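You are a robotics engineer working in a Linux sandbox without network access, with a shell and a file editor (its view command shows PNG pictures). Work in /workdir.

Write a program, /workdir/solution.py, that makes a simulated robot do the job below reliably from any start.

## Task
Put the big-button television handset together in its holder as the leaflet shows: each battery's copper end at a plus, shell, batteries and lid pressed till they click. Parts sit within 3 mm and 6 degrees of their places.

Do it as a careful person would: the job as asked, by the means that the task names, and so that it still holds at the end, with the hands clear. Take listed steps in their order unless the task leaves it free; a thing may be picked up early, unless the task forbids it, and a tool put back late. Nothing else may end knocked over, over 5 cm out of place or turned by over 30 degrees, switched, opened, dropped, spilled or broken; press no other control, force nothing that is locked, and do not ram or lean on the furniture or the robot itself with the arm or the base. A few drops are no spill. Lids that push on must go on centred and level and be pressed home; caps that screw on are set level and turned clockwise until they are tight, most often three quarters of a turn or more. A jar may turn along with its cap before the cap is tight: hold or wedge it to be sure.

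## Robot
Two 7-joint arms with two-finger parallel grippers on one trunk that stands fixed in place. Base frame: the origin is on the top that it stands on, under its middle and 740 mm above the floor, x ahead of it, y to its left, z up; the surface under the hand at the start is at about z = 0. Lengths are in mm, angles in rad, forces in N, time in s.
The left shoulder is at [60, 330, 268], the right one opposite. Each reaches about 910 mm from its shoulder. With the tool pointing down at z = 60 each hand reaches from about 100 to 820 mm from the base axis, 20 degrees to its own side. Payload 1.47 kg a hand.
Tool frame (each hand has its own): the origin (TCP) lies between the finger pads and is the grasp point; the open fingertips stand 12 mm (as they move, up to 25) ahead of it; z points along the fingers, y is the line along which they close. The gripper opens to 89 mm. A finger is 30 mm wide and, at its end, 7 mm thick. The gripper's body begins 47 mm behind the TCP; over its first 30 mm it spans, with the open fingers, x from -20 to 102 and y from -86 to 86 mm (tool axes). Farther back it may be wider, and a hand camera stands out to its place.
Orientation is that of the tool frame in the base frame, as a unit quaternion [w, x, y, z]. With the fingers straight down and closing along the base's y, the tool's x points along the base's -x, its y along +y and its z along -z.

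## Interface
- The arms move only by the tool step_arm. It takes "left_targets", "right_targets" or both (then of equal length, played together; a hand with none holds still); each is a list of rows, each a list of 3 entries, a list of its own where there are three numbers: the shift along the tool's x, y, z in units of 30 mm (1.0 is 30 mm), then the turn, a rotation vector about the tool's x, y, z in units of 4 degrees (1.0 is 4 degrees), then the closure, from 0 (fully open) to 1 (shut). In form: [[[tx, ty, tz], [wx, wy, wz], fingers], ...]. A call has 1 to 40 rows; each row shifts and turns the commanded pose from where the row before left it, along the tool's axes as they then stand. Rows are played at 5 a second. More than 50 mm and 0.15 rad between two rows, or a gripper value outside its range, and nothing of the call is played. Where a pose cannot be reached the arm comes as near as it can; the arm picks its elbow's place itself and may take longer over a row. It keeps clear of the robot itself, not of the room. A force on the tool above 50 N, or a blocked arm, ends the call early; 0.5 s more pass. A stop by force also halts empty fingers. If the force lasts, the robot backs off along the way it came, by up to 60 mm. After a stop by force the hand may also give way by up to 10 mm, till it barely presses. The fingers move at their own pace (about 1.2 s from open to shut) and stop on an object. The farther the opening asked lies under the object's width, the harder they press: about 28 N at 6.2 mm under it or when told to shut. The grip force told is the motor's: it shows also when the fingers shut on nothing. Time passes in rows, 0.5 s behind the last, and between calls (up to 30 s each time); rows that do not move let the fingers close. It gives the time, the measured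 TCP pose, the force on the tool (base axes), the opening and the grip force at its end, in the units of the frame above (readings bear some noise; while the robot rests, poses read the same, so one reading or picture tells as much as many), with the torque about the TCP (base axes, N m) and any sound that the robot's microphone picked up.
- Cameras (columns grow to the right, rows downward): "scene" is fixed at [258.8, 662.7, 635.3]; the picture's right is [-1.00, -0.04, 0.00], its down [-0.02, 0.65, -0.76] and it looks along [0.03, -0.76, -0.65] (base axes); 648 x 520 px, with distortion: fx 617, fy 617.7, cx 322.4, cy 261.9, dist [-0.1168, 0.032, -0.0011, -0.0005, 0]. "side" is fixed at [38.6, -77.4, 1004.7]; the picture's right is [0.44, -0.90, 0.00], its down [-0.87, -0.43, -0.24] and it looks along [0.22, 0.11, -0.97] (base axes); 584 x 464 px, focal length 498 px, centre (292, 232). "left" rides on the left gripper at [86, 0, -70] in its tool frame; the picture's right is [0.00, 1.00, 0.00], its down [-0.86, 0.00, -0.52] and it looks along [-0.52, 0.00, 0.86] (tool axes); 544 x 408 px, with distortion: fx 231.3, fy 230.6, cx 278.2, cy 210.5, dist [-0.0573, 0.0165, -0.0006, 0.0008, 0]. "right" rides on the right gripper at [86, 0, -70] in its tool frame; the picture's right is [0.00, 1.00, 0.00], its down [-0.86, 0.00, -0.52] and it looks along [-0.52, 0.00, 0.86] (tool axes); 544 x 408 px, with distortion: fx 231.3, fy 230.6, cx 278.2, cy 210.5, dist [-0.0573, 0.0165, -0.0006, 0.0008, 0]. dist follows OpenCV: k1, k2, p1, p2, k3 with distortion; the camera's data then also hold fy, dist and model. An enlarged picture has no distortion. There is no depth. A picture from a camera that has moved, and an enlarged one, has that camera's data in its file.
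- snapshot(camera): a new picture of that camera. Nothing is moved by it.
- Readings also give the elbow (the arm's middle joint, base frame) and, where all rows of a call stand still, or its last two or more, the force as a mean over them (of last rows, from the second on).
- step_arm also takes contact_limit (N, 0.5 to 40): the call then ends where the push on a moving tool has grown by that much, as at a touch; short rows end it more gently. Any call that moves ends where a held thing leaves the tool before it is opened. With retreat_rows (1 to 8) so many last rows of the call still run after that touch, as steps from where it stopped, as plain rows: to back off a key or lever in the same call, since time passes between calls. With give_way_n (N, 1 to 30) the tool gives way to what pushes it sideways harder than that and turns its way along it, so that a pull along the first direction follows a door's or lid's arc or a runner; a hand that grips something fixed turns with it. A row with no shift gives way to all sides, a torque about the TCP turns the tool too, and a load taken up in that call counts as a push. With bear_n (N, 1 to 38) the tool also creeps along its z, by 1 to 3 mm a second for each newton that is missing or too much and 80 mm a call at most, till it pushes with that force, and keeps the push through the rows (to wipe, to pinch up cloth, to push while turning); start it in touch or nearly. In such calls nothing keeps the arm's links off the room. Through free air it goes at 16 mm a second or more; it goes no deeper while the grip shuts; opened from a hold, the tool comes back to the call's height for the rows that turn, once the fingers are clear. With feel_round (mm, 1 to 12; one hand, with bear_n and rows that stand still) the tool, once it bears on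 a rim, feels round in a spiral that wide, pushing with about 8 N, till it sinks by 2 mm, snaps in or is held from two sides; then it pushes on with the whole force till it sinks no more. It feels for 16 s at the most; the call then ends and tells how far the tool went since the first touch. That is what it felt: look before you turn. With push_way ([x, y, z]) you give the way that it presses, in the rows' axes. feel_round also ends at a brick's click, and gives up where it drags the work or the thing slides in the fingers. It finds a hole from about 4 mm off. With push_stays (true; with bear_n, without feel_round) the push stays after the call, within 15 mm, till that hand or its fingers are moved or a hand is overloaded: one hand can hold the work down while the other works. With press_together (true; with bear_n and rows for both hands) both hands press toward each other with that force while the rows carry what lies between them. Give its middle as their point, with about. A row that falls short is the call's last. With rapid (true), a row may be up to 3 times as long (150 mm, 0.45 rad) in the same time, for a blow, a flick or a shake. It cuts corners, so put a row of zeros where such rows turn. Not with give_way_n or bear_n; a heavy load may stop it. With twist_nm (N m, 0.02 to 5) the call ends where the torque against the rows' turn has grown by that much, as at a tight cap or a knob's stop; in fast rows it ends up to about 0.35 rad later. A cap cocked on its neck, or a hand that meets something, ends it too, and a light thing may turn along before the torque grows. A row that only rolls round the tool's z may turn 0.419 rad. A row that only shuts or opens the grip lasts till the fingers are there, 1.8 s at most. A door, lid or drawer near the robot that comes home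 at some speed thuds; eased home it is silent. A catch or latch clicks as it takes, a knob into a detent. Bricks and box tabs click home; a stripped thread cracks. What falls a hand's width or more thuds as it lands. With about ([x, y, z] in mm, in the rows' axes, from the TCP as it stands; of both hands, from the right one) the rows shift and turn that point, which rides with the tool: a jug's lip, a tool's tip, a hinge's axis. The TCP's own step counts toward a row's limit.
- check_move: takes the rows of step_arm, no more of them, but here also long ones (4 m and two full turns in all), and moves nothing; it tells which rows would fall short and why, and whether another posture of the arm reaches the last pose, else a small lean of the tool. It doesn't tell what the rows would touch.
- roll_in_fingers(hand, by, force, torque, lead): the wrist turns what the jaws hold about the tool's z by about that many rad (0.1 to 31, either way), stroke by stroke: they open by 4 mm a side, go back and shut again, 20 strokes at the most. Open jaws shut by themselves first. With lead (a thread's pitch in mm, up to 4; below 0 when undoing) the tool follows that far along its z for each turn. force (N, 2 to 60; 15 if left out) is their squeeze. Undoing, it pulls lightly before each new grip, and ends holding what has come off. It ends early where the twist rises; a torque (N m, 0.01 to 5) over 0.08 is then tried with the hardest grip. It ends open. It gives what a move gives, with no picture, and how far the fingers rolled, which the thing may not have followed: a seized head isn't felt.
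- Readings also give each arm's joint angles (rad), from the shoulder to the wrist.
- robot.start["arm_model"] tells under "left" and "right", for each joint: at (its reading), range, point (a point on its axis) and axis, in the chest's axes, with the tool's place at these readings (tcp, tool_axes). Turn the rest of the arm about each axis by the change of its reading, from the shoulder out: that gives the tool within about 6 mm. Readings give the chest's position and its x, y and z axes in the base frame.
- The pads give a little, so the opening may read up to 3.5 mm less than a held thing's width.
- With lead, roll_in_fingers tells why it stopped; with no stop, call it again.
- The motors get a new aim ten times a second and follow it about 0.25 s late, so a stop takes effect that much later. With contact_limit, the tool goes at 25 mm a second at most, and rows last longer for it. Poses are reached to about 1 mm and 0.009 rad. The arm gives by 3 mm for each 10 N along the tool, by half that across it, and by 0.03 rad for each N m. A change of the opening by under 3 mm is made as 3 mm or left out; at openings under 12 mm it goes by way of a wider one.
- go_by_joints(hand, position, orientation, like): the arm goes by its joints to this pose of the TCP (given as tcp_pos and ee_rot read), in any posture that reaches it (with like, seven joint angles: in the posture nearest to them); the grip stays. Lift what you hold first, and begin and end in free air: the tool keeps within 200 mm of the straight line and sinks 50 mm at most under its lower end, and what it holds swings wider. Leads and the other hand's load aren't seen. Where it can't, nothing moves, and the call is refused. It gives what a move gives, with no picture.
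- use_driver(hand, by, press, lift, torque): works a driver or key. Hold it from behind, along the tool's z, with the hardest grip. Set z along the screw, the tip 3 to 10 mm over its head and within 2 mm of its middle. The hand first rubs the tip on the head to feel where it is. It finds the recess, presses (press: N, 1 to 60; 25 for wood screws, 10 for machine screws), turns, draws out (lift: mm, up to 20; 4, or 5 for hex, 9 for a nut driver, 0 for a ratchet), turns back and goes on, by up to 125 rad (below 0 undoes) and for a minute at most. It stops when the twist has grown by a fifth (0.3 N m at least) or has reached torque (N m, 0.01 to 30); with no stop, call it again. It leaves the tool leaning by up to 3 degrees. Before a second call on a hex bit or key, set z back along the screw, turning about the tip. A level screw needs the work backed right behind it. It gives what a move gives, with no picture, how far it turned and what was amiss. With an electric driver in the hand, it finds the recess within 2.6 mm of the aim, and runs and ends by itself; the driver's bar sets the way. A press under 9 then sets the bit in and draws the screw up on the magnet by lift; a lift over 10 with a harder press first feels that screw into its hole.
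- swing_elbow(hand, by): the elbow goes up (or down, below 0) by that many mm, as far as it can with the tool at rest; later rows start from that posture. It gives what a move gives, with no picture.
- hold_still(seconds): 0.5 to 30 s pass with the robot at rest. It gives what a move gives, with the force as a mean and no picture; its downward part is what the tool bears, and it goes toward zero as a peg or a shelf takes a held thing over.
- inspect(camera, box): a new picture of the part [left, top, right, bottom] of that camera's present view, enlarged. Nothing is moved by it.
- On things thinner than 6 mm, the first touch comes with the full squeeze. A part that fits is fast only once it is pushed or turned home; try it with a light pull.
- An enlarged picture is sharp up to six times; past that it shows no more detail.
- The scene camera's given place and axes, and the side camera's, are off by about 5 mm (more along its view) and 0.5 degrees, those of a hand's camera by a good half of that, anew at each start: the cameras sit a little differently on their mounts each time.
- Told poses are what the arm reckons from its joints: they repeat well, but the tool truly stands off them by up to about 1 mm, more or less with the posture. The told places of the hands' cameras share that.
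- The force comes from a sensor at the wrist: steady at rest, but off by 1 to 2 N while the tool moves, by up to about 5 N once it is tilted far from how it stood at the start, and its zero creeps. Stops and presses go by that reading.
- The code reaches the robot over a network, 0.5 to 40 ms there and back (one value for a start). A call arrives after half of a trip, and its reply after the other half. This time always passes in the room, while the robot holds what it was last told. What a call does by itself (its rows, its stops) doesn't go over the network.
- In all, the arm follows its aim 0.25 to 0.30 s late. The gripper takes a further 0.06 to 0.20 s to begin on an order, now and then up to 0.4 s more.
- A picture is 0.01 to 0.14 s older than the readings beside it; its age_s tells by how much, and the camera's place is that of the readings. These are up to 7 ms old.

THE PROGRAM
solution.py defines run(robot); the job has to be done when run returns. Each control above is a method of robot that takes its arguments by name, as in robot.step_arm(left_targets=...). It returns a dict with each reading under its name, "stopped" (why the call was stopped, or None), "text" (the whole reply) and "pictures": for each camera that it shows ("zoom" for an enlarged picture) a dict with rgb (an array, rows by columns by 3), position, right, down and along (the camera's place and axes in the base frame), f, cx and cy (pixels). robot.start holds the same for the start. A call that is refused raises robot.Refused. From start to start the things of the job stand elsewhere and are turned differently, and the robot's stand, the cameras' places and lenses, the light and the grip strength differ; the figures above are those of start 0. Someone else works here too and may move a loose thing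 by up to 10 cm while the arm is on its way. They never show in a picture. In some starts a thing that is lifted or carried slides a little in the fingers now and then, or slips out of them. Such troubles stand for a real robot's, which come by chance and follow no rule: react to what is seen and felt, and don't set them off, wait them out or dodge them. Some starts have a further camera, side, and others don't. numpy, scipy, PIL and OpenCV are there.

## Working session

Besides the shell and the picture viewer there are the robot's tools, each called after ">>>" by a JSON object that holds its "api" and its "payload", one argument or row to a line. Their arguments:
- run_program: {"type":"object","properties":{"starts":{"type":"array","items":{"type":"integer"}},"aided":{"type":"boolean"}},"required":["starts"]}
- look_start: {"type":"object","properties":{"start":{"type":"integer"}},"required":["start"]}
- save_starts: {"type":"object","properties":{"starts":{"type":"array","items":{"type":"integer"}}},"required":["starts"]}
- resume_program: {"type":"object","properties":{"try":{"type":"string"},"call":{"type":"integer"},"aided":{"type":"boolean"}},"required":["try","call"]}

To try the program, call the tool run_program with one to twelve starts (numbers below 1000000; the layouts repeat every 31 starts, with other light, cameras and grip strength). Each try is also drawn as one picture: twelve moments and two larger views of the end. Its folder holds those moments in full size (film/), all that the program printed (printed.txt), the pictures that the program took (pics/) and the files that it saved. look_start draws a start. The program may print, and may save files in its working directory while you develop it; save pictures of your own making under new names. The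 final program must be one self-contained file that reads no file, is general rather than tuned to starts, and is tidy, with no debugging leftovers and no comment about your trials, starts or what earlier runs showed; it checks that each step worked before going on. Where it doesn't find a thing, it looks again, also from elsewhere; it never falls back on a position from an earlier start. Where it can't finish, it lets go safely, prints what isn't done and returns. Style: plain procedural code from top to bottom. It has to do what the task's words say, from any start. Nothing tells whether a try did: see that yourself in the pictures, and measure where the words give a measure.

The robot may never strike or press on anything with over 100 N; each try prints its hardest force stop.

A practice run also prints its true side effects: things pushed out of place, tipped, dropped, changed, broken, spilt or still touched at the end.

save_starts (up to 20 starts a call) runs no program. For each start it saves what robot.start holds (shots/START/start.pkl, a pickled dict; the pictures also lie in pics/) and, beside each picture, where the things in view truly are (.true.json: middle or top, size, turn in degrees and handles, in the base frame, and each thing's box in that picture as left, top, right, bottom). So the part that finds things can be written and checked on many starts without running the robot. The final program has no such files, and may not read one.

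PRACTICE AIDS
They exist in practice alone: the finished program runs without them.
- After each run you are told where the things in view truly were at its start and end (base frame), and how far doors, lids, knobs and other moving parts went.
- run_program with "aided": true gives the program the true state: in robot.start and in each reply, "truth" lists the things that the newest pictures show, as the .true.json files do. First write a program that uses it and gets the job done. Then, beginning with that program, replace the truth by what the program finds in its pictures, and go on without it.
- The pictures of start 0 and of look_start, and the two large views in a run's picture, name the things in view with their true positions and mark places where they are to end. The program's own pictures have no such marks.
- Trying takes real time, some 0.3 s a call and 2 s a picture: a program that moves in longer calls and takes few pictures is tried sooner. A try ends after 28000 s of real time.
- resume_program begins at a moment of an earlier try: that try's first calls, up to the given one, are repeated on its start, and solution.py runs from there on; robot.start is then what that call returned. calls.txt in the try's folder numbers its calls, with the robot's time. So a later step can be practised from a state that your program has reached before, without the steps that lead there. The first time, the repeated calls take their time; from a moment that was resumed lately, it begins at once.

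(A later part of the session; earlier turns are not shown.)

```bash
cd /workdir; cat mk.sh; wc -l src/*; ./mk.sh clean; wc -l solution.py; awk 'length>120' solution.py | head
```

```text
#!/bin/bash
cd /workdir; cat $(ls src/[a-w]*_*.py | LC_ALL=C sort) > clean.py
if [ "$1" = clean ]; then cp clean.py solution.py; else cat clean.py src/x_debug.py $1 > solution.py; fi
python -c "import ast;ast.parse(open('solution.py').read())" && wc -l clean.py
   25 src/a_head.py
  248 src/b_motion.py
  104 src/bb_models.py
   66 src/c_camera.py
  130 src/d_fit.py
  138 src/e_find.py
  191 src/f_look.py
  293 src/g_work.py
  103 src/h_main.py
   88 src/x_debug.py
 1386 total
1298 clean.py
1298 solution.py
```

```bash
cd /workdir; sed -n 1,420p solution.py
```

```text
import re
from contextlib import suppress
from copy import copy
from itertools import product
from types import SimpleNamespace

import cv2
import numpy as np
from numpy.linalg import inv, norm
from scipy.optimize import least_squares
from scipy.spatial.transform import Rotation

SIDE = {"left": 1, "right": -1}
OTHER = {"left": "right", "right": "left"}
SHOULDER = {"left": np.array([60.0, 330.0]), "right": np.array([60.0, -330.0])}
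CAMERA = np.array([86.0, 0.0, -70.0])
CROSSING = 78
HAND_CORNERS = np.array([(x, side * y, z) for side in (-1, 1) for x, y, z in (
    (110, 20, -55), (110, 20, -95), (20, 65, -47), (-20, 65, -47), (-64, 18, -78), (-45, 45, -200), (45, 45, -200))])
job = SimpleNamespace()


class Unfinished(Exception):
    """The job cannot go on."""


# ---------------------------------------------------------------- poses

def pose(position=(0, 0, 0), yaw=0.0, pitch=0.0):
    """A 4 x 4 pose; the angles are in degrees."""
    out = np.eye(4)
    out[:3, :3] = Rotation.from_euler("ZY", [yaw, pitch], degrees=True).as_matrix()
    out[:3, 3] = position
    return out


def twist(shift=(0, 0, 0), turn=(0, 0, 0)):
    """A 4 x 4 pose from a shift and a rotation vector."""
    out = pose(shift)
    out[:3, :3] = Rotation.from_rotvec(turn).as_matrix()
    return out


def turn_of(frame):
    return Rotation.from_matrix(frame[:3, :3]).as_rotvec()


def yaw_of(frame):
    """The heading of a frame, from its y axis, which pitching leaves alone."""
    return np.degrees(np.arctan2(-frame[0, 1], frame[1, 1]))


def apply(frame, points):
    return np.asarray(points, float) @ frame[:3, :3].T + frame[:3, 3]


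def raised(frame, by):
    return pose((0, 0, by)) @ frame


def backed(frame, by):
    """A hand pose drawn back along the fingers."""
    return frame @ pose((0, 0, -by))


def wrap(degrees, period=360):
    return (degrees + period / 2) % period - period / 2


def hand_pose(position, yaw, lean=0.0):
    """Fingers down, the camera looking towards yaw; a lean of 31 has it look straight down."""
    return pose(position, yaw, 180 + lean)


# ---------------------------------------------------------------- moving

def call(name, **arguments):
    reply = getattr(job.robot, name)(**arguments)
    job.now.update(reply)
    job.clicks += any(sound in str(reply.get("heard")) for sound in ("snap", "click"))
    return reply


def tool(hand):
    w, x, y, z = job.now[hand + "_ee_rot"]
    return twist(job.now[hand + "_tcp_pos"], Rotation.from_quat([x, y, z, w]).as_rotvec())


def rows_through(hand, frames):
    rows = []
    for here, there in zip([job.aim[hand], *frames], frames):
        step = inv(here) @ there
        rows.append([(step[:3, 3] / 30).tolist(), (np.degrees(turn_of(step)) / 4).tolist(), job.closure[hand]])
    return rows


def winding(hand, frame):
    """How far the wrist is wound from the end of its range, in degrees."""
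    out = frame[:2, 3] - SHOULDER[hand]
    return (SIDE[hand] * (yaw_of(frame) - np.degrees(np.arctan2(out[1], out[0]))) + 25) % 360 - 25


def line(start, goal, step, about=0.0):
    """The poses after start on the straight line to goal; it turns the way round that is nearer to about."""
    turn = about + wrap(yaw_of(goal) - yaw_of(start) - about)
    lean = turn_of(inv(pose(yaw=turn) @ start) @ goal)
    shift = goal[:3, 3] - start[:3, 3]
    count = int(max(norm(shift) / step, (abs(np.radians(turn)) + norm(lean)) / 0.14)) + 1
    frames = []
    for part in np.arange(1, count + 1) / count:
        frames.append(pose(yaw=part * turn) @ start @ twist(turn=part * lean))
        frames[-1][:3, 3] = start[:3, 3] + part * shift
    return frames


def path(hand, goals):
    """The poses from where the hand is by way of the goals, turning as the wrist's range allows."""
    frames = [job.aim[hand]]
    wound = np.degrees(job.now[hand + "_joint angles"][6]) + 160
    for goal in goals:
        step = 24 if job.closure[hand] == 1 else 48
        frames += line(frames[-1], goal, step, SIDE[hand] * (winding(hand, goal) - wound))
        wound = winding(hand, goal)
    return frames[1:]


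def play(hand, frames, **options):
    """Plays the poses and keeps track of the arm's aim, which the tool follows only to a millimetre."""
    rows = rows_through(hand, frames)
    for first in range(0, len(rows), 40):
        reply = call("step_arm", **{hand + "_targets": rows[first:first + 40]}, **options)
        if reply["stopped"]:
            break
    error = inv(frames[-1]) @ tool(hand)
    trust = 1 if reply["stopped"] or norm(error[:3, 3]) > 1.6 else 0.35
    job.aim[hand] = frames[-1] @ twist(trust * error[:3, 3], trust * turn_of(error))
    return reply


def intrusion(frame):
    """How deep a hand at that pose is in the room that the table, leaflet, router and wall may take up."""
    if job.bench is None:
        return 0
    x, y, z = apply(inv(job.bench) @ frame, HAND_CORNERS).T
    leaflet = np.min([y - 140 - 0.68 * z, x - job.leaflet_end + 10, 260 - x], 0)
    router = np.min([y - 125, x - 245, 180 - z], 0)
    return max(leaflet.max(), router.max(), y.max() - 310, 30 - z.min(), 0)


def strain(hand, frame):
    """How unwelcome a hand pose is: 0 is easy, and above 100 it is hardly to be had."""
    wrist, corners = apply(frame, (0, 0, -245)), apply(frame, HAND_CORNERS)
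    reach = norm(wrist[:2] - SHOULDER[hand])
    stretch = np.hypot(reach - 76, wrist[2] - 268) + 76
    cramped = max(260 + 0.35 * max(frame[2, 3] - 30, 0) - reach, 0)
    if job.bench is not None and apply(inv(job.bench), (*SHOULDER[hand], 0))[1] > 45:
        cramped *= 3  # the elbow of a folded arm swings out, and this shoulder stands near the wall
    depths = [intrusion(frame), 200 - reach, 185 - norm(wrist[:2] - SHOULDER[OTHER[hand]]),
              *[62 - norm(corners[:, :2] - column, axis=1).min() for column in ((20, 0), *SHOULDER.values())]]
    return cramped + max(stretch - 620, 0) + 0.3 * max(abs(winding(hand, frame) - 140) - 110, 0) + 4 * max(depths)


def effort(hand, frame):
    """The strain of a pose, plus a little for the turn that leads there."""
    return strain(hand, frame) + 0.05 * abs(winding(hand, frame) - winding(hand, tool(hand)))


def twisted(hand):
    """Whether the arm's first and third joints have turned far against each other."""
    return abs(job.now[hand + "_joint angles"][2]) > 1.5


def change_posture(hand, goal, like):
    """Lifts the hand into free air, then takes it by the joints to the goal, in the posture nearest to like."""
    lift(hand, max(170 - tool(hand)[2, 3], 0))
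    x, y, z, w = Rotation.from_matrix(goal[:3, :3]).as_quat().tolist()
    with suppress(job.robot.Refused):
        call("go_by_joints", hand=hand, position=[*goal[:2, 3].tolist(), max(float(goal[2, 3]), 170)],
             orientation=[w, x, y, z], like=like)
        job.aim[hand] = tool(hand)


def straighten(hand):
    """Brings the elbow over the line from the shoulder to the wrist, away from the wall and the joints' limits."""
    if twisted(hand):
        joints = job.now[hand + "_joint angles"]
        change_posture(hand, tool(hand), [joints[0] + joints[2], 0, 0, joints[3], 0, joints[5], joints[6]])
    out = apply(tool(hand), (0, 0, -245))[:2] - SHOULDER[hand]
    if abs(np.linalg.det([out / norm(out), job.now[hand + "_elbow"][:2] - SHOULDER[hand]])) > 45:
        call("swing_elbow", hand=hand, by=300)


def route(hand, goal, height):
    """The way of least strain to the goal, crossing with the TCP at that height or more."""
    here = job.aim[hand]
    start, end = raised(here, max(height - here[2, 3], 0)), raised(goal, max(height - goal[2, 3], 0))
    spots = [start[:3, 3], end[:3, 3]]
    if job.bench is not None:
        spots.append(apply(job.bench, (0, -40, max(start[2, 3], end[2, 3]))))
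    paths = []
    for turning in [[], *[[pose(spot - frame[:3, 3]) @ frame for frame in (start, end)] for spot in spots]]:
        goals = [start, *turning, end, goal]
        paths.append(path(hand, [b for a, b in zip([here] + goals, goals) if not np.allclose(a, b)]) + [goal])
    return min(paths, key=lambda frames: max(strain(hand, frame) for frame in frames) + 0.3 * len(frames))


def in_reach(hand, goal, height, *further):
    """Whether the arm can take its route to the goal and go on to further poses, clear of the robot's body."""
    frames = route(hand, goal, height)
    frames = frames[::len(frames) // 12 + 1]
    reply = job.robot.check_move(**{hand + "_targets": rows_through(hand, [*frames, goal, *further])})
    last_short = re.search(r"(\d+) \(row", reply["text"])
    return last_short is None or int(last_short[1]) <= len(frames)


def go(hand, goal, height=0.0):
    """Takes the hand to the goal, feeling its way where it passes close to things; tells whether it got there."""
    if intrusion(goal) > 45:
        return False
    for _ in range(2):
        straighten(hand)
        job.way = route(hand, goal, height)
        care = {"contact_limit": 10} if max(map(intrusion, job.way)) > 8 else {}
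        if play(hand, job.way, **care)["stopped"]:
            return False
        if not twisted(hand):
            break
    return norm(tool(hand)[:3, 3] - goal[:3, 3]) < 4


def slide(hand, goal):
    """A short, straight move."""
    play(hand, line(job.aim[hand], goal, 12) + [goal])


def lift(hand, by):
    slide(hand, raised(job.aim[hand], by))


def creep(hand, goal, by_way_of=None):
    """Moves gently towards the goal, up to the first touch; gives how far above it the hand ends."""
    frames = [job.aim[hand]] + ([] if by_way_of is None else line(job.aim[hand], by_way_of, 5))
    play(hand, frames[1:] + line(frames[-1], goal, 2) + [goal], contact_limit=4)
    return tool(hand)[2, 3] - goal[2, 3]


def bear(hand, force, rows, **options):
    """Pushes along the fingers with that force; gives the reply."""
    return play(hand, [job.aim[hand]] * rows, bear_n=force, **options)


def set_opening(hand, opening):
    job.closure[hand] = float(np.clip(1 - opening / 89, 0, 1))
    play(hand, [job.aim[hand]])


def viewpoint(point, distance, yaw, lean=0.0, sight=(-0.3, 0, 0.954)):
    """The hand pose that shows the point along that line of sight, given in the tool's axes."""
    frame = hand_pose((0, 0, 0), yaw, lean)
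    frame[:3, 3] = point - apply(frame, CAMERA + distance * np.array(sight) / norm(sight))
    return frame


def park(hand):
    """Takes a hand up and out of the other's way."""
    spots = [hand_pose((*(SHOULDER[hand] + 370 * pose(yaw=way)[:2, 0]), 300), way + 30 * SIDE[hand])
             for way in range(-75, 76, 15)]
    work = apply(job.bench, (0, -40, 0))[:2]
    spot = min(spots, key=lambda frame: strain(hand, frame) - min(norm(frame[:2, 3] - work), 600))
    if norm(tool(hand)[:3, 3] - spot[:3, 3]) > 20:
        go(hand, spot, 200)
    if norm(tool(hand)[:3, 3] - spot[:3, 3]) > 100:
        change_posture(hand, spot, job.robot.start[hand + "_joint angles"])

# ---------------------------------------------------------------- what the things look like
# A model is a list of convex prisms. A prism's tint is the change of colour on crossing its edge inwards.

DARK, LIGHT = (-0.58, -0.58, -0.58), (0.58, 0.58, 0.58)
WOOD, GREY, TEAL, GREEN = (1, 0, -1), (-1, 0, 1), (-1, 0.6, 0.4), (-1, 1, 0)


def prism(corners, top, height=0.0, tint=(0, 0, 0), axes=np.eye(4)):
    return SimpleNamespace(corners=np.array(corners, float), top=top, bottom=top - height, tint=tint, axes=axes)


def oblong(length, width, x=0.0, y=0.0, radius=0.0):
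    corners = []
    for quarter, (i, j) in enumerate([(1, 1), (-1, 1), (-1, -1), (1, -1)]):
        for angle in np.pi / 2 * (quarter + np.linspace(0, 1, 6 if radius else 1)):
            corners.append((x + i * (length / 2 - radius) + radius * np.cos(angle),
                            y + j * (width / 2 - radius) + radius * np.sin(angle)))
    return corners


def disc(diameter, x=0.0, y=0.0):
    return [(x + diameter / 2 * np.cos(a), y + diameter / 2 * np.sin(a)) for a in np.arange(28) * np.pi / 14]


def button(cap, flange, stem):
    return [prism(cap, 6, 4.9), prism(flange, 7.25, 1.25), prism(stem, 15.05, 7.8), prism(disc(5.35), 15.5, tint=DARK)]


SQUARE = button(oblong(12, 12), oblong(16, 16), oblong(8, 8))
ROCKER = button(oblong(26, 11), oblong(30, 15), oblong(14, 8))
ROUND = button(disc(14), disc(18), oblong(8, 8))
BIG = button(disc(24), disc(28), oblong(12, 12))
BOARD = [prism(oblong(184, 48), 1.6, tint=GREEN), prism(oblong(20, 16, -2), 10.6, 9),
         prism(disc(5, 86, -13), 1.6), prism(disc(5, -86), 1.6),
         *[prism(disc(3.3, 75.4, 5.9 * k), 1.6, tint=LIGHT) for k in range(-3, 4)]]
BACK = [prism(oblong(196, 56, radius=7), 20, 20), prism(oblong(50, 30, 40), 20, tint=LIGHT),
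        prism(oblong(47, 39, -49.5), 20)]
BATTERY = [prism(disc(10.1), 11.5, 33.2, TEAL, pose(pitch=90)), prism(disc(10.1), 21.7, 10.2, WOOD, pose(pitch=90))]
LID = [prism(oblong(54.7, 44.7), 3, 2.6)]
HOLES = [prism(outline, 16.7, tint=WOOD) for outline in (
    disc(25, 2), oblong(27, 12, 40, 12.5), oblong(27, 12, 40, -12.5), disc(15, 73, 11),
    *[oblong(13, 13, x, y) for x in (-58, -30) for y in (-12.5, 12.5)])]
RIM = [prism(oblong(190, 3, 0, y), 23, 6) for y in (-26.5, 26.5)] + [
    prism(oblong(3, 50, x), 23, 6) for x in (-96.5, 96.5)]
POSTS = [prism(disc(size, x, y), top, height) for x, y in ((86, -13), (-86, 0))
         for size, top, height in ((8, 27, 10), (4, 32, 5))]
SLAB = [prism(oblong(184, 48), 1.6, 1.6)]
PEGS = [prism(oblong(5, 4, x, y), 0, 5) for x in (-13, 13) for y in (-8, 8)]
MAST = [prism(disc(92), 50, 50), prism(oblong(190, 56, -22), 200, 150)]
BENCH = [prism(oblong(3000, 3000), 0, 50), prism(oblong(222, 82), 17, 17),
         *[prism(oblong(222, 16, 0, y), 23, 6) for y in (-33, 33)],
         *[prism(oblong(16, 82, x), 23, 6) for x in (-103, 103)]]


def thing(name, model, colour, patch, seat=(0, 0, 0), **more):
    """A part of the handset.

    colour, patch: the hue and saturation (None is grey) and the size that it shows from above
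    base, seat: the part that it goes into, and where
    button: whether it is one of the buttons, which may tumble and are too small to hide their base
    foot, rest: its height on the bare table, and where it is laid out
    handle, tips, shallow: where along it and how high on it the fingertips go, and how much higher they may stay
    widths, play: what the fingers close on, by the hand's turn against it, and how much wider they come down
    faces, tipping: which ways round the hand may stand, and how far it tips the part as it sets it down
    entry, release: how far above its seat it begins to go in, and is let go
    leeway: how much higher than that it may be let go
    press: the height of its top, if it has to be pressed till it clicks
    spots: where to look at it closely
    place, held: its frame on the bench and in the hand, while these are known
    trail: the frames near which it may have fallen, and may lie anyhow
    way, failed, barred: the way of taking it that is planned, those that did not work and those out of reach"""
    plain = dict(base=None, button=False, symmetry=360, foot=0.0, rest=0.0, handle=0, shallow=2.2, play=14,
                 faces=(0, 180), tipping=0, entry=6, release=-0.5, leeway=3, press=None, spots=[(0, 0)], place=None,
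                 held=None, trail=[], way=None, failed=[], barred=[], seated=False)
    return SimpleNamespace(name=name, model=model, colour=colour, patch=np.array(patch), seat=pose(seat),
                           **{**plain, **more})


def handset_parts(shell):
    """The parts in the order of the leaflet's steps."""
    key = dict(base=shell, button=True, tips=9.5, shallow=3.3, release=3.2, leeway=0.7)
    stem = dict(key, symmetry=90, widths={0: 8, 90: 8})
    rocker = dict(key, symmetry=180, widths={0: 8, 90: 14})
    back = thing("back shell", BACK, None, (196, 56), (0, 0, 23), base=shell, widths={0: 56}, tips=7, entry=13,
                 press=20, spots=[(-55, 0), (50, 0)])
    cell = dict(base=back, foot=5.25, rest=5.25, widths={0: 10.5, 90: 44}, play=7, tips=-3, shallow=1.6, entry=11,
                release=9.5, leeway=1.5, press=5.25)
    return [
        thing("big button", BIG, (265, 0.55), (28, 28), (2, 0, 11), **dict(stem, widths={0: 12, 90: 12})),
        thing("first rocker", ROCKER, None, (30, 15), (40, 12.5, 11), **rocker),
        thing("second rocker", ROCKER, None, (30, 15), (40, -12.5, 11), **rocker),
        thing("round button", ROUND, (1, 0.7), (18, 18), (73, 11, 11), **stem),
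        thing("orange button", SQUARE, (23, 0.83), (16, 16), (-30, 12.5, 11), **stem),
        thing("green button", SQUARE, (127, 0.45), (16, 16), (-30, -12.5, 11), **stem),
        thing("yellow button", SQUARE, (47, 0.88), (16, 16), (-58, 12.5, 11), **stem),
        thing("blue button", SQUARE, (222, 0.65), (16, 16), (-58, -12.5, 11), **stem),
        thing("circuit board", BOARD, (140, 0.42), (184, 48), (0, 0, 27), base=shell, rest=12, handle=-2,
              widths={0: 16, 90: 20}, tips=3.2, spots=[(-60, 0), (60, 0)]),
        back,
        thing("first battery", BATTERY, (178, 0.42), (33, 10), (-49.5, -7.2, 14.25), **cell),
        thing("second battery", BATTERY, (178, 0.42), (33, 10), (-49.5, 7.2, 14.25), **cell),
        thing("battery lid", LID, None, (55, 45), (-49.5, 0, 20), base=back, symmetry=180, foot=3.7, rest=17.8,
              widths={0: 45, 90: 55}, tips=-1, shallow=1.6, release=0, leeway=2.6, press=3.4)]

# ---------------------------------------------------------------- pictures

def camera_pose(picture):
    axes = np.c_[picture["right"], picture["down"], picture["along"]]
    return twist(picture["position"], Rotation.from_matrix(axes).as_rotvec())


def tip_length(opening):
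    """How far the fingertips stand ahead of the TCP."""
    return np.interp(opening, (27, 45, 62, 89), (25.3, 23.4, 20.6, 12.2))


def in_front(camera):
    """The fingers that stand in a hand camera's view, as a list of model and frame."""
    if camera not in SIDE:
        return []
    tip, gap = tip_length(job.now[camera + "_opening"]), job.now[camera + "_opening"] + 3
    fingers = [prism(oblong(33, thickness, 0, side * (gap + thickness) / 2), tip - back, 40)
               for side in (-1, 1) for thickness, back in ((7, -0.5), (13, 7), (40, 35))]
    return [(fingers + [prism(oblong(70, 170), -40, 60)], tool(camera))]


def prepared(picture, camera):
    """A picture with its camera's pose and lens, corrected by the calibration."""
    mount, lens = job.mount.get(camera, (np.eye(4), 1.0))
    smooth = cv2.GaussianBlur(picture["rgb"].astype(np.float32), (0, 0), 1.0)
    return SimpleNamespace(
        rgb=picture["rgb"], smooth=smooth, grain=1.5 + 1.5 * np.median(norm(smooth[2:] - smooth[:-2], axis=2)),
        camera=camera, pose=camera_pose(picture) @ mount, dist=picture.get("dist"), in_front=in_front(camera),
        focal=lens * np.array([picture["f"], picture.get("fy", picture["f"])]),
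        centre=np.array([picture["cx"], picture["cy"]]))


def project(picture, points):
    local = apply(inv(picture.pose), points)
    depth = np.maximum(local[..., 2], 1e-3)
    x, y = np.clip(local[..., 0] / depth, -2, 2), np.clip(local[..., 1] / depth, -2, 2)
    if picture.dist is not None:
        k1, k2, p1, p2, k3 = picture.dist
        r2 = x * x + y * y
        radial = 1 + r2 * (k1 + r2 * (k2 + r2 * k3))
        x, y = (x * radial + 2 * p1 * x * y + p2 * (r2 + 2 * x * x),
```

```bash
cd /workdir; sed -n 420,720p solution.py
```

```text
        x, y = (x * radial + 2 * p1 * x * y + p2 * (r2 + 2 * x * x),
                y * radial + 2 * p2 * x * y + p1 * (r2 + 2 * y * y))
    return np.stack([x, y], -1) * picture.focal + picture.centre


def snapshot(camera):
    return prepared(job.robot.snapshot(camera=camera)["pictures"][camera], camera)


def hand_view(hand):
    """Where a hand's camera looks now, without a new picture."""
    view = copy(job.first_views[hand])
    view.pose = tool(hand) @ job.first_views[hand].on_tool @ job.mount[hand][0]
    return view


def enlarge(view, point, span):
    """An enlarged picture, about span mm wide, of what the view shows round the point."""
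    size = np.array(view.rgb.shape[1::-1])
    width = span * view.focal[0] / apply(inv(view.pose), point)[2]
    half = np.clip(width / size[0], 1 / 6, 0.9) * size / 2
    middle = np.clip(project(view, point), half, size - half)
    box = np.r_[middle - half, middle + half].round().astype(int).tolist()
    return prepared(job.robot.inspect(camera=view.camera, box=box)["pictures"]["zoom"], view.camera)

# ---------------------------------------------------------------- fitting models to pictures

def hidden(points, eye, model):
    """Which points a prism of the model hides from the eye; all in the model's frame."""
    out = np.zeros(len(points), bool)
    for solid in model:
        if solid.top > solid.bottom:
            start, end = apply(inv(solid.axes), points), apply(inv(solid.axes), eye)
            sides = np.roll(solid.corners, -1, 0) - solid.corners
            sides = sides[:, ::-1] * (1, -1) / norm(sides, axis=1)[:, None]
            faces = np.vstack([np.c_[sides, np.zeros(len(sides))], (0, 0, 1), (0, 0, -1)])
            limits = np.r_[(sides * solid.corners).sum(1), solid.top, -solid.bottom] - 0.15
            slope = (end - start) @ faces.T + 1e-9
            crossing = (limits - start @ faces.T) / slope
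            out |= np.where(slope < 0, crossing, 0).max(1) < np.where(slope > 0, crossing, 1).min(1)
    return out


def prism_edges(solid, eye):
    """Rows of point, outward normal across the line of sight and tint along the edges of a prism."""
    eye = apply(inv(solid.axes), eye)
    low, high = [np.c_[solid.corners, np.full(len(solid.corners), z)] for z in (solid.bottom, solid.top)]
    starts, ends = high, np.roll(high, -1, 0)
    if solid.top > solid.bottom:
        facing = np.cross(ends - high, eye - high)[:, 2] < 0
        upright = (facing != np.roll(facing, 1)) | (len(high) == 4)
        starts, ends = np.vstack([starts, low, low[upright]]), np.vstack([ends, np.roll(low, -1, 0), high[upright]])
    lengths = norm(ends - starts, axis=1)
    counts = np.ceil(np.minimum(lengths / 1.4, 2.2 * np.sqrt(lengths))).astype(int)
    parts = np.concatenate([(np.arange(count) + 1) / (count + 1) for count in counts])
    along = np.repeat(ends - starts, counts, 0)
    points = np.repeat(starts, counts, 0) + parts[:, None] * along
    normals = np.cross(points - eye, along)
    outward = np.where((normals * (points - (low + high).mean(0) / 2)).sum(1) < 0, -1, 1)
    normals *= (outward / norm(normals, axis=1))[:, None]
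    return np.c_[apply(solid.axes, points), normals @ solid.axes[:3, :3].T, np.tile(solid.tint, (len(points), 1))]


def visible_edges(picture, model, frame):
    eye = apply(inv(frame), picture.pose[:3, 3])
    edges = np.vstack([prism_edges(solid, eye) for solid in model])
    pixels = project(picture, apply(frame, edges[:, :3]))
    edges = edges[((pixels > 5) & (pixels < np.array(picture.rgb.shape[1::-1]) - 6)).all(1)]
    for other, place in [(model, frame), *picture.in_front]:
        points = apply(inv(place) @ frame, edges[:, :3])
        edges = edges[~hidden(points, apply(inv(place), picture.pose[:3, 3]), other)]
    return edges[:, :3], edges[:, 3:6], edges[:, 6:]


def sample(image, pixels):
    flat = pixels.reshape(len(pixels), -1, 2).astype(np.float32)
    return cv2.remap(image, flat, None, cv2.INTER_LINEAR, borderMode=cv2.BORDER_REPLICATE).reshape(
        *pixels.shape[:-1], 3)


def contrast(change, tints):
    """The strength of edges from the change of colour across them (edge, trial, colour)."""
    tinted = np.maximum((change * tints[:, None]).sum(2), 0)
    return np.where(tints.any(1)[:, None], tinted, norm(change, axis=2))


def pixel_size(picture, frame):
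    return norm(frame[:3, 3] - picture.pose[:3, 3]) / picture.focal[0]


def search(picture, model, frames, span):
    """Of the frames, each shifted level by up to span mm, the one whose edges show best; gives it and its score."""
    ticks = np.linspace(-span, span, 17)
    shifts = np.stack(np.meshgrid(ticks, ticks, [0]), -1).reshape(-1, 3)
    blur = max(span / 14 / pixel_size(picture, frames[0]), 1)
    image = cv2.GaussianBlur(picture.rgb.astype(np.float32), (0, 0), blur)
    best, most = frames[0], 0
    for frame in frames:
        points, normals, tints = visible_edges(picture, model, frame)
        if len(points) > 10:
            some = slice(None, None, len(points) // 150 + 1)
            points, normals = apply(frame, points[some]), normals[some] @ frame[:3, :3].T
            across = project(picture, points + 0.1 * normals) - project(picture, points)
            across *= (blur / norm(across, axis=1))[:, None]
            pixels = project(picture, points[:, None] + shifts)
            change = sample(image, pixels - across[:, None]) - sample(image, pixels + across[:, None])
            strength = contrast(change, tints[some])
            scores = (strength / (strength + 10)).sum(0) / max(len(points), 70)
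            if scores.max() > most:
                best, most = pose(shifts[scores.argmax()]) @ frame, scores.max()
    return best, most


def edge_offsets(picture, model, frame, reach):
    """For each edge point: how a twist of the frame moves it, and how far off the picture shows it (or nan)."""
    points, normals, tints = visible_edges(picture, model, frame)
    if len(points) == 0:
        return np.zeros((0, 7))
    pixels = project(picture, apply(frame, points))
    across = (project(picture, apply(frame, points + 0.01 * normals)) - pixels) * 100
    scale = norm(across, axis=1)
    across /= scale[:, None]
    count = int(np.clip(reach * np.median(scale), 3, 50))
    ticks = np.arange(-count - 1, count + 2)
    strips = (pixels[:, None, None] + ticks[:, None, None] * across[:, None, None]
              + np.arange(-2, 3)[:, None] * (across[:, ::-1] * (1, -1))[:, None, None])
    colours = sample(picture.smooth, strips).mean(2)
    strength = contrast(colours[:, :-2] - colours[:, 2:], tints)
    peaks = (strength[:, 1:-1] >= np.maximum(strength[:, :-2], strength[:, 2:])) & (strength[:, 1:-1] > picture.grain)
    index = (peaks * np.sqrt(strength[:, 1:-1]) * np.exp(-(ticks[2:-2] / count) ** 2)).argmax(1)
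    before, peak, after = [strength[np.arange(len(points)), index + k] for k in range(3)]
    offsets = ticks[index + 2] + (after - before) / np.maximum(2 * (2 * peak - before - after), 1e-6)
    return np.c_[normals, np.cross(points, normals), np.where(peaks.any(1), offsets / scale, np.nan)]


def fit(pictures, model, frame, freedom, reach=1.5):
    """Moves the frame till the model's edges lie on those in the pictures; gives it and the share that do.

    freedom is how far it may be off along (mm) and about (degrees) its own axes."""
    stiffness = (np.array(freedom) * np.repeat([1, np.pi / 180], 3)) ** -2.0
    close = max(0.25, 1.2 * max(pixel_size(picture, frame) for picture in pictures))
    moved = np.zeros(6)
    for within in np.geomspace(max(reach, 2 * close), 2 * close, 6):
        edges = np.vstack([edge_offsets(picture, model, frame, within) for picture in pictures])
        seen = edges[~np.isnan(edges[:, 6])]
        if len(seen) < 20:
            return frame, 0.0
        levers, offsets, step = seen[:, :6], seen[:, 6], np.zeros(6)
        for spread in within * np.array([0.7, 0.5, 0.35, 0.35]):
            weights = (1 + ((offsets - levers @ step) / spread) ** 2) ** -2 / spread ** 2 / 4
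            step = np.linalg.solve(levers.T * weights @ levers + np.diag(stiffness),
                                   levers.T * weights @ offsets - stiffness * moved)
        frame, moved = frame @ twist(step[:3], step[3:]), moved + step
    return frame, (abs(offsets - levers @ step) < close).sum() / max(len(edges), 70)

# ---------------------------------------------------------------- finding things

def height_of(part):
    """The height in its own frame at which a part shows its colour."""
    return 0.0 if part.model is BATTERY else min(part.model[0].top + 2, 20)


def on_level(view, pixels, z):
    """The points at height z that the view shows at these pixels."""
    matrix = np.vstack([np.c_[np.diag(view.focal), view.centre], (0, 0, 1)])
    lens = np.zeros(5) if view.dist is None else np.array(view.dist, float)
    rays = cv2.undistortPoints(np.array(pixels, float).reshape(-1, 1, 2), matrix, lens)[:, 0]
    rays = np.c_[rays, np.ones(len(rays))] @ view.pose[:3, :3].T
    return view.pose[:3, 3] + rays * ((z - view.pose[2, 3]) / np.minimum(rays[:, 2:], -0.05))


def in_work_area(view, point):
    """Whether a point lies on the table before the leaflet and is not behind the fingers."""
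    for model, frame in view.in_front:
        if hidden(apply(inv(frame), [point]), apply(inv(frame), view.pose[:3, 3]), model)[0]:
            return False
    if job.bench is None:
        return norm(point) < 1000
    if min(norm(point[:2] - column) for column in SHOULDER.values()) < 75:
        return False
    x, y, _ = apply(inv(job.bench), point)
    return -460 < x < 400 and -380 < y < (330 if x < -200 else 175 if x < 245 else 135)


def colour_masks(view, part):
    """Where the view has about the part's colour, at several thresholds."""
    white = np.median(view.smooth[:250].reshape(-1, 3), 0).astype(np.float32)
    hue, saturation, value = cv2.split(cv2.cvtColor(view.rgb / white, cv2.COLOR_RGB2HSV))
    if part.colour is not None:
        return [(abs(wrap(hue - part.colour[0])) < 13) & (saturation > share * part.colour[1])
                for share in (0.5, 0.75, 0.9)]
    bands = [(0, high) for high in (0.45, 0.55, 0.65, 0.75)]
    if part.trail:
        bands += [(low, low + 0.33) for low in (0.3, 0.37, 0.44, 0.52, 0.6)]
    return [(saturation < 0.28) & (low < value) & (value < high) for low, high in bands]


def has_colour(view, part, frame):
    """Whether the view shows a small part's colour where that part would be."""
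    inside = (visible_edges(view, part.model, frame)[0] + (0, 0, height_of(part))) / 2
    columns, rows = project(view, apply(frame, inside)).astype(int).T
    return len(inside) > 30 and np.any(colour_masks(view, part), 0)[rows, columns].mean() > 0.5


def patches(view, part):
    """Frames of the patches in the view that have about the part's colour and size, the likeliest first."""
    found, astray = [], bool(part.trail)
    thinnest = 1 + 2 * (part.patch[1] // 20) * astray
    for mask in colour_masks(view, part):
        mask = cv2.morphologyEx(mask.astype(np.uint8), cv2.MORPH_OPEN, np.ones((thinnest, thinnest)))
        for contour in cv2.findContours(mask, cv2.RETR_LIST, cv2.CHAIN_APPROX_SIMPLE)[0]:
            if cv2.contourArea(contour, True) < -6:
                outline = on_level(view, contour, part.rest + height_of(part))[:, :2].astype(np.float32)
                centre, size, angle = cv2.minAreaRect(outline)
                misfit = abs((np.sort(size)[::-1] - part.patch) / (9 + 0.14 * part.patch)).max()
                filled = cv2.contourArea(outline) / (size[0] * size[1] + 1)
                if misfit < 1 + 0.6 * astray and filled > 0.55 and in_work_area(view, np.array([*centre, part.rest])):
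                    found.append((misfit - filled, pose((*centre, part.rest), angle + 90 * (size[0] < size[1]))))
    frames = []
    for misfit, frame in sorted(found, key=lambda entry: entry[0]):
        if all(norm(frame[:3, 3] - other[:3, 3]) > 9 for other in frames):
            frames.append(frame)
    return frames


def along_sight(picture, point, z):
    """The point at height z that the picture shows in the same spot as the given one."""
    eye = picture.pose[:3, 3]
    return eye + (point - eye) * (z - eye[2]) / (point[2] - eye[2])


def lying(picture, part, frame, z, roll=0.0, pitch=0.0):
    """The frame of a part that shows where the given one does, but lies at that height and tilt."""
    middle = (0, 0, height_of(part))
    tilted = pose(along_sight(picture, apply(frame, middle), z + middle[2]), yaw_of(frame), pitch)
    return tilted @ twist(turn=(np.radians(roll), 0, 0)) @ inv(pose(middle))


def plain_lies(picture, part, frame):
    """The ways in which a part that is laid out or set down may lie, each with its freedom."""
    ways = [(z, 0) for z in {part.rest, part.foot}]
    if part.model is BATTERY:
        ways += [(13.25, 0), (9.9, 12.7), (9.9, -12.7)]
    depth = 5 if part is job.shell else 0.15
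    return [(lying(picture, part, frame, z, 0, slope), (5, 5, depth + bool(slope), 0.01, 0.1 + bool(slope), 10))
            for z, slope in ways]


def stray_lies(picture, part, frame):
    """The ways in which a part that has fallen may lie, each with its freedom."""
    roll, pitch = np.minimum(900 / part.patch[::-1], 25) * (part.model is not BATTERY, 1)
    tilts = set(product((0, roll, -roll), (0, pitch, -pitch)))
    if part.button:
        tilts |= {(180, 0), *[tilt for angle in (68, -68, 120, -120) for tilt in ((angle, 0), (0, angle))]}
        levels = (0, 19)
    else:
        tilts |= {(2 * roll, 0), (-2 * roll, 0), (0, 2 * pitch), (0, -2 * pitch)}
        levels = (0, 12, 24, 42) if job.back.seated else (0, 12, 24)
    frames = [frame] + [lying(picture, part, frame, part.foot + z, *tilt) for z, tilt in product(levels, tilts)]
    return [(frame, (6, 6, 10, roll + 0.01, pitch, 15)) for frame in frames]


def match(pictures, part, frame, turns, span):
    """The best fit of a part that lies within span mm of the frame, turned about so far; gives frame and share."""
    def likeliest(lies):
        found = []
        for lie, freedom in lies(pictures[0], part, frame):
            middle = pose(apply(lie, (0, 0, height_of(part))))
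            frames = [middle @ pose(yaw=turn) @ inv(middle) @ lie for turn in turns]
            found.append((*search(pictures[0], part.model, frames, span), freedom))
        return sorted(found, key=lambda entry: -entry[1])[:14]

    fits = [fit(pictures, part.model, found, freedom, 2.2) for found, _, freedom in likeliest(plain_lies)]
    for found, _, freedom in likeliest(stray_lies) if part.trail else []:
        found, _ = fit(pictures, part.model, found, freedom, 2.2 + 0.02 * part.patch[0])
        found, share = fit(pictures, part.model, found, freedom, 2.2)
        fits.append((found, share - 0.05))
    return max(fits, key=lambda entry: entry[1])


def identify(view, part, patch, slack=0):
    """Fits the part to an enlarged picture of a patch, or of what lies near it; gives its frame and share."""
    span = 7 + 0.02 * part.patch[0] + slack
    picture = enlarge(view, apply(patch, (0, 0, height_of(part))), 1.2 * part.patch[0] + 26 + 2 * span)
    turns = range(0, part.symmetry, 10)
    if part.model is BATTERY and not slack:
        return max((match([picture], part, patch @ pose(yaw=turn) @ pose((5, 0, 0)), range(-12, 13, 4), span)
                    for turn in (0, 180)), key=lambda entry: entry[1])
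    if not (part.button or part.model is BATTERY):
        skews = range(-15, 16, 3) if slack else range(-6, 7, 2)
        turns = [turn + skew for turn in range(0, part.symmetry, 180) for skew in skews]
    return match([picture], part, patch, turns, span)


def level(frame):
    return pose((*frame[:2, 3], 0), yaw_of(frame))


def search_views():
    """Views in which to look for the holder: those of the start, then new ones from high up."""
    yield from [job.first_views[name] for name in ("scene", "right", "left", "side") if name in job.first_views]
```

```bash
cd /workdir; sed -n 720,1000p solution.py
```

```text
    yield from [job.first_views[name] for name in ("scene", "right", "left", "side") if name in job.first_views]
    for way in (-45, 0, 45):
        for hand in SIDE:
            yaw = way * SIDE[hand]
            go(hand, hand_pose((*(SHOULDER[hand] + 380 * pose(yaw=yaw)[:2, 0]), 330), yaw), 330)
            yield snapshot(hand)
            yield snapshot("scene")


def shell_in(view):
    """The front shell's frame as the view shows it, or None."""
    for patch in patches(view, job.shell)[:3]:
        frame, share = identify(view, job.shell, patch)
        if share > 0.5:
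            return frame
    return None


def find_holder():
    for view in search_views():
        frame = shell_in(view)
        if frame is not None:
            job.bench = level(frame)
            return
    raise Unfinished("the front shell was not found")


def close_ups(part, frame, span=0):
    """Enlarged pictures of a part that is taken to be at that frame."""
    span = max(span, min(part.patch[0] + 40, 110))
    return [enlarge(hand_view(job.hand), apply(frame, (*spot, height_of(part))), span) for spot in part.spots]


def shell_model():
    """What there is to see of the front shell."""
    return [hole for hole, part in zip(HOLES, job.parts) if not part.seated] + RIM + POSTS


def calibrate(hand):
    """Finds how the hand's camera really sits, and the shell's true place, from views of the shell."""
    job.mount[hand] = (np.eye(4), 1.0)
    model, middle = shell_model(), pose((0, 0, 17))
    out = job.bench[:2, 3] - SHOULDER[hand]
    shots = []
    for wound, distance, sight in ((40, 260, (-0.3, 0, 1)), (100, 170, (-0.6, 0.35, 1)), (200, 170, (-0.5, -0.3, 1)),
                                   (150, 220, (-0.2, 0.3, 1))):
        yaw = np.degrees(np.arctan2(out[1], out[0])) + SIDE[hand] * wound
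        views = [viewpoint(apply(job.bench, (0, 0, 17)), distance, yaw + turn, 0, sight)
                 for turn in (0, 15, -15, 30, -30, 45, -45)]
        go(hand, min(views, key=lambda frame: max(strain(hand, frame), 10)), 100)
        if not shots and len(job.mount) == 1:
            seen = shell_in(snapshot(hand))
            job.bench = job.bench if seen is None else level(seen)
        pictures = close_ups(job.shell, job.bench)
        frame, _ = search(pictures[0], model, [lying(pictures[0], job.shell, job.bench, z) for z in (-7, 0, 7)], 8)
        for _ in range(2):
            frame, share = fit(pictures, model, frame, (5, 5, 5, 1, 1, 2), 2.5)
        if share > 0.55:
            shots.append((pictures, frame))
    if len(shots) < 2:
        del job.mount[hand]
        return

    def misfit(x):
        errors = [x / (3, 3, 4, 0.4, 0.4, 0.4, 0.5, 50, 50, 0.7, 50)]
        for pictures, frame in shots:
            seen = inv(pictures[0].pose) @ frame @ middle
            seen[2, 3] *= 1 + x[6] / 100
            error = inv(job.bench @ pose(x[7:10], x[10]) @ middle) @ pictures[0].pose @ twist(
                x[:3], np.radians(x[3:6])) @ seen
            errors += [error[:3, 3] / 0.2, np.degrees(turn_of(error)) / (0.2, 0.2, 0.06)]
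        return np.concatenate(errors)

    job.bench = level(job.bench)
    x = least_squares(misfit, np.zeros(11)).x
    job.mount[hand] = (twist(x[:3], np.radians(x[3:6])), 1 + x[6] / 100)
    job.shell.place = job.bench = job.bench @ pose(x[7:10], x[10])


def use(hand):
    """Makes this the working hand."""
    if hand != job.hand:
        park(OTHER[hand])
        job.hand = hand


def calibrate_hands():
    """Calibrates the camera of each hand that reaches the holder, the nearer one last."""
    for hand in sorted(SIDE, key=lambda hand: -norm(job.bench[:2, 3] - SHOULDER[hand])):
        if min(strain(hand, job.bench @ hand_pose((0, 0, 100), yaw)) for yaw in range(0, 360, 90)) < 10:
            use(hand)
            calibrate(hand)
    if not job.mount:
        raise Unfinished("no hand's camera shows the front shell")
    if job.hand not in job.mount:
        use(*job.mount)


def off_holder(frame):
    return (abs(apply(inv(job.bench), frame[:3, 3])[:2]) > (111, 41)).any()


def is_new(part, frame):
    """Whether what shows at that frame is not another part, whose place is known."""
    return all(norm(frame[:3, 3] - other.place[:3, 3]) > 7 for other in job.parts
               if other.place is not None and (other.model is part.model or not other.seated))


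def pick_out(view, part, guesses):
    """The frame at which the view shows a missing part, at a patch or near one of the guesses, or None."""
    spots = [patch for patch in patches(view, part) if is_new(part, patch) and (part.trail or off_holder(patch))]
    best, most = None, 0.58
    for spot, slack in [*product(spots[:4], [0]), *product(guesses, [6])]:
        frame, share = identify(view, part, spot, slack)
        if share > most and is_new(part, frame) and (part.patch[0] > 100 or has_colour(view, part, frame)):
            best, most = frame, share
        if most > 0.72:
            break
    return best


def blind(frame, point):
    """Whether the robot's mast hides the point from the camera of a hand at that pose."""
    return hidden(np.array([point]), apply(frame, CAMERA), MAST)[0]


def look_down(point, distance, heading):
    """Has the working hand look down on the point, along the heading if that is easy; tells whether it can."""
    def cost(frame):
        return effort(job.hand, frame) + 10 * abs(np.sin(np.radians(yaw_of(frame) - heading)))

    job.closure[job.hand] = 0.0
    views = [viewpoint(point, distance, heading + turn, lean) for turn in range(0, 360, 30) for lean in (15, 0, -15)]
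    for view in sorted(views, key=cost):
        if strain(job.hand, view) < 100 and not blind(view, point) and in_reach(job.hand, view, 100):
            return go(job.hand, view, 100)
    return False


def survey(part):
    """Makes sure, from close by, of a part that has been found astray; forgets its trail if it lies as if set down."""
    frame, part.place = part.place, None
    if look_down(apply(frame, (0, 0, height_of(part))), 140 + 0.45 * part.patch[0], yaw_of(frame) + 90):
        frame, share = identify(hand_view(job.hand), part, frame)
        if share > (0.55 if part.button else 0.7) and is_new(part, frame):
            part.place = frame
            if frame[2, 2] > 0.9999 and min(abs(frame[2, 3] - z) for z in (part.rest, part.foot)) < 0.5:
                part.trail = []


def look_for(part):
    """Looks where a part may have fallen, then over the table from one place after another, till it shows."""
    across = yaw_of(job.bench) + 90
    looks = [(apply(job.bench, (*spot, 0)), 340, across, []) for spot in (
        (0, -120), (0, 60), (-190, -20), (190, -60), (-170, -170), (60, -220), (-200, 130), (0, 0))]
    if part.trail:
        middle = np.mean([frame[:3, 3] for frame in part.trail], 0)
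        guesses = [] if part.button else part.trail
        looks = [(middle, 220 + 0.4 * part.patch[0], heading, guesses) for heading in (across, across + 90)] + looks
    for point, distance, heading, guesses in looks:
        if not look_down(point, distance, heading):
            continue
        view = snapshot(job.hand)
        for other in job.parts:
            if other.place is None:
                other.place = pick_out(view, other, guesses if other is part else [])
        if part.place is not None and part.trail:
            survey(part)
        if part.place is not None:
            return
    if part.trail:
        raise Unfinished(f"the {part.name} was not found")
    lose(part, [job.bench])
    look_for(part)


def lose(part, frames):
    """Notes that a part may have fallen near those frames."""
    part.place, part.trail = None, []
    for frame in frames:
        spot = raised(level(frame), part.foot + (40 if job.back.seated else 15))
        if all(norm(spot[:3, 3] - other[:3, 3]) > 12 for other in part.trail):
            part.trail.append(spot)

# ---------------------------------------------------------------- taking parts

# A way of taking a part is the hand, its turn against the part and its slant: how far it leans, is set off along the
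# fingers' width and is turned off the square. A part that is taken at a slant is set down and taken anew.
SLANTS = sorted((60 * any(slant) + np.dot(np.abs(slant), (1.3, 1, 1)), slant)
                for slant in product((0, 22, -22, 35, -35), (0, 11, -11), (0, 12, -12, 25, -25)))


def grip(part, turn, lean=0, aside=0, skew=0):
    """The hand's pose in the frame of a part that it takes."""
    dip = min(part.patch[turn % 180 // 90] / 2, 15) * np.tan(np.radians(abs(lean)))
    fingertips = hand_pose((part.handle, 0, part.tips + max(dip - 1.9, 0)), turn + skew, lean)
    return fingertips @ pose((aside, 0, -tip_length(part.widths[turn % 180])))


def surroundings(part):
    """The models and frames of the things that stand about a part."""
    things = [(other.model + SLAB * (other.model is BOARD), other.place) for other in job.parts
              if other.name != part.name and other.place is not None]
    if part.model is BATTERY and 12.5 < part.place[2, 3] < 14 and not part.trail:
        things.append((PEGS, part.place))
    return things + [(BENCH + POSTS, job.bench)]


def covered(points, things):
    """The share of the points that lie in or under one of the things."""
    return np.any([hidden(apply(inv(frame), points), apply(inv(frame), (0, 0, 1e5)), model)
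                   for model, frame in things], 0).mean()


def crowding(part, frame, width, spare):
    """How badly other things stand in the way of fingers that come down on a part, open to its width and to spare."""
    shares = []
    for margin in (0, 4):
        edge = (width + spare) / 2 + margin
        fingers = [(x, side * y, tip_length(width) - back) for x in np.linspace(-16 - margin, 16 + margin, 9)
                   for side in (-1, 1) for y, back in ((width / 2 + 1, 0), (edge, 0), (edge + 7, 0), (edge + 12, 10))]
        shares.append(covered(apply(frame, fingers), surroundings(part)))
    return 150 * (shares[0] > 0) + 400 * shares[0] + 200 * shares[1]


def best_way(part):
    """The best way of taking a part and, where it fits several ways round, the best seat."""
    seats = [part.seat @ pose(yaw=turn) for turn in range(0, 360, part.symmetry)]
    if part.model is LID:
        seats = [min(seats, key=lambda seat: norm(turn_of(inv(part.base.place @ seat) @ part.place)))]
    best, least = None, np.inf
    for (awkwardness, slant), axis, half in product(SLANTS, part.widths, part.faces):
        if awkwardness - 40 > least or (slant[2] and not (part.button or (part.model is BATTERY and axis))):
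            continue
        start = part.place @ grip(part, axis + half, *slant)
        failures = [(20, 60)[way[2] == slant] for way in part.failed if way[1] % 180 == axis]
        hindrance = (awkwardness + crowding(part, start, part.widths[axis], part.play) + 0.6 * part.widths[axis]
                     + sum(failures) + 100 * blind(raised(start, 35), part.place[:3, 3]))
        for hand, seat in product(job.mount, seats):
            way, end = (hand, axis + half, slant), part.base.place @ seat @ grip(part, axis + half)
            cost = (hindrance + effort(hand, start) + strain(hand, end) + 60 * (hand != job.hand)
                    + 0.08 * abs(winding(hand, start) - winding(hand, end))
                    + 80 * part.failed.count(way) + 1000 * (way in part.barred) - 40 * (way == part.way))
            if cost < least:
                best, least = (way, seat), cost
    return best


def plan(part):
    """Settles the way of taking a part. One that lies far back shows that the leaflet ends short of it."""
    x, y, _ = apply(inv(job.bench), part.place[:3, 3])
    if y > 160:
        job.leaflet_end = np.clip(x + 25, job.leaflet_end, -175)
    for _ in range(40):
        part.way, part.seat = best_way(part)
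        hand, part.turn, part.slant = part.way
        part.grip, part.width = grip(part, part.turn, *part.slant), part.widths[part.turn % 180]
        use(hand)
        straighten(hand)
        job.closure[hand] = 1 - (part.width + 20) / 89
        if in_reach(hand, raised(part.place @ part.grip, 35), CROSSING, part.place @ part.grip):
            return
        part.barred.append(part.way)


def hover(frame, opening):
    """Takes the empty hand to where its camera shows what lies under that pose."""
    job.closure[job.hand] = 1 - opening / 89
    return go(job.hand, raised(frame, 35), CROSSING)


def locate(part):
    """Takes a close look at a loose part and tells whether it is still there."""
    frame, share = match(close_ups(part, part.place), part, part.place, (-4, 0, 4), 7)
    if share > 0.45:
        part.place = frame
    else:
        part.failed.append(part.way)
        lose(part, [part.place])
    return part.place is not None
```

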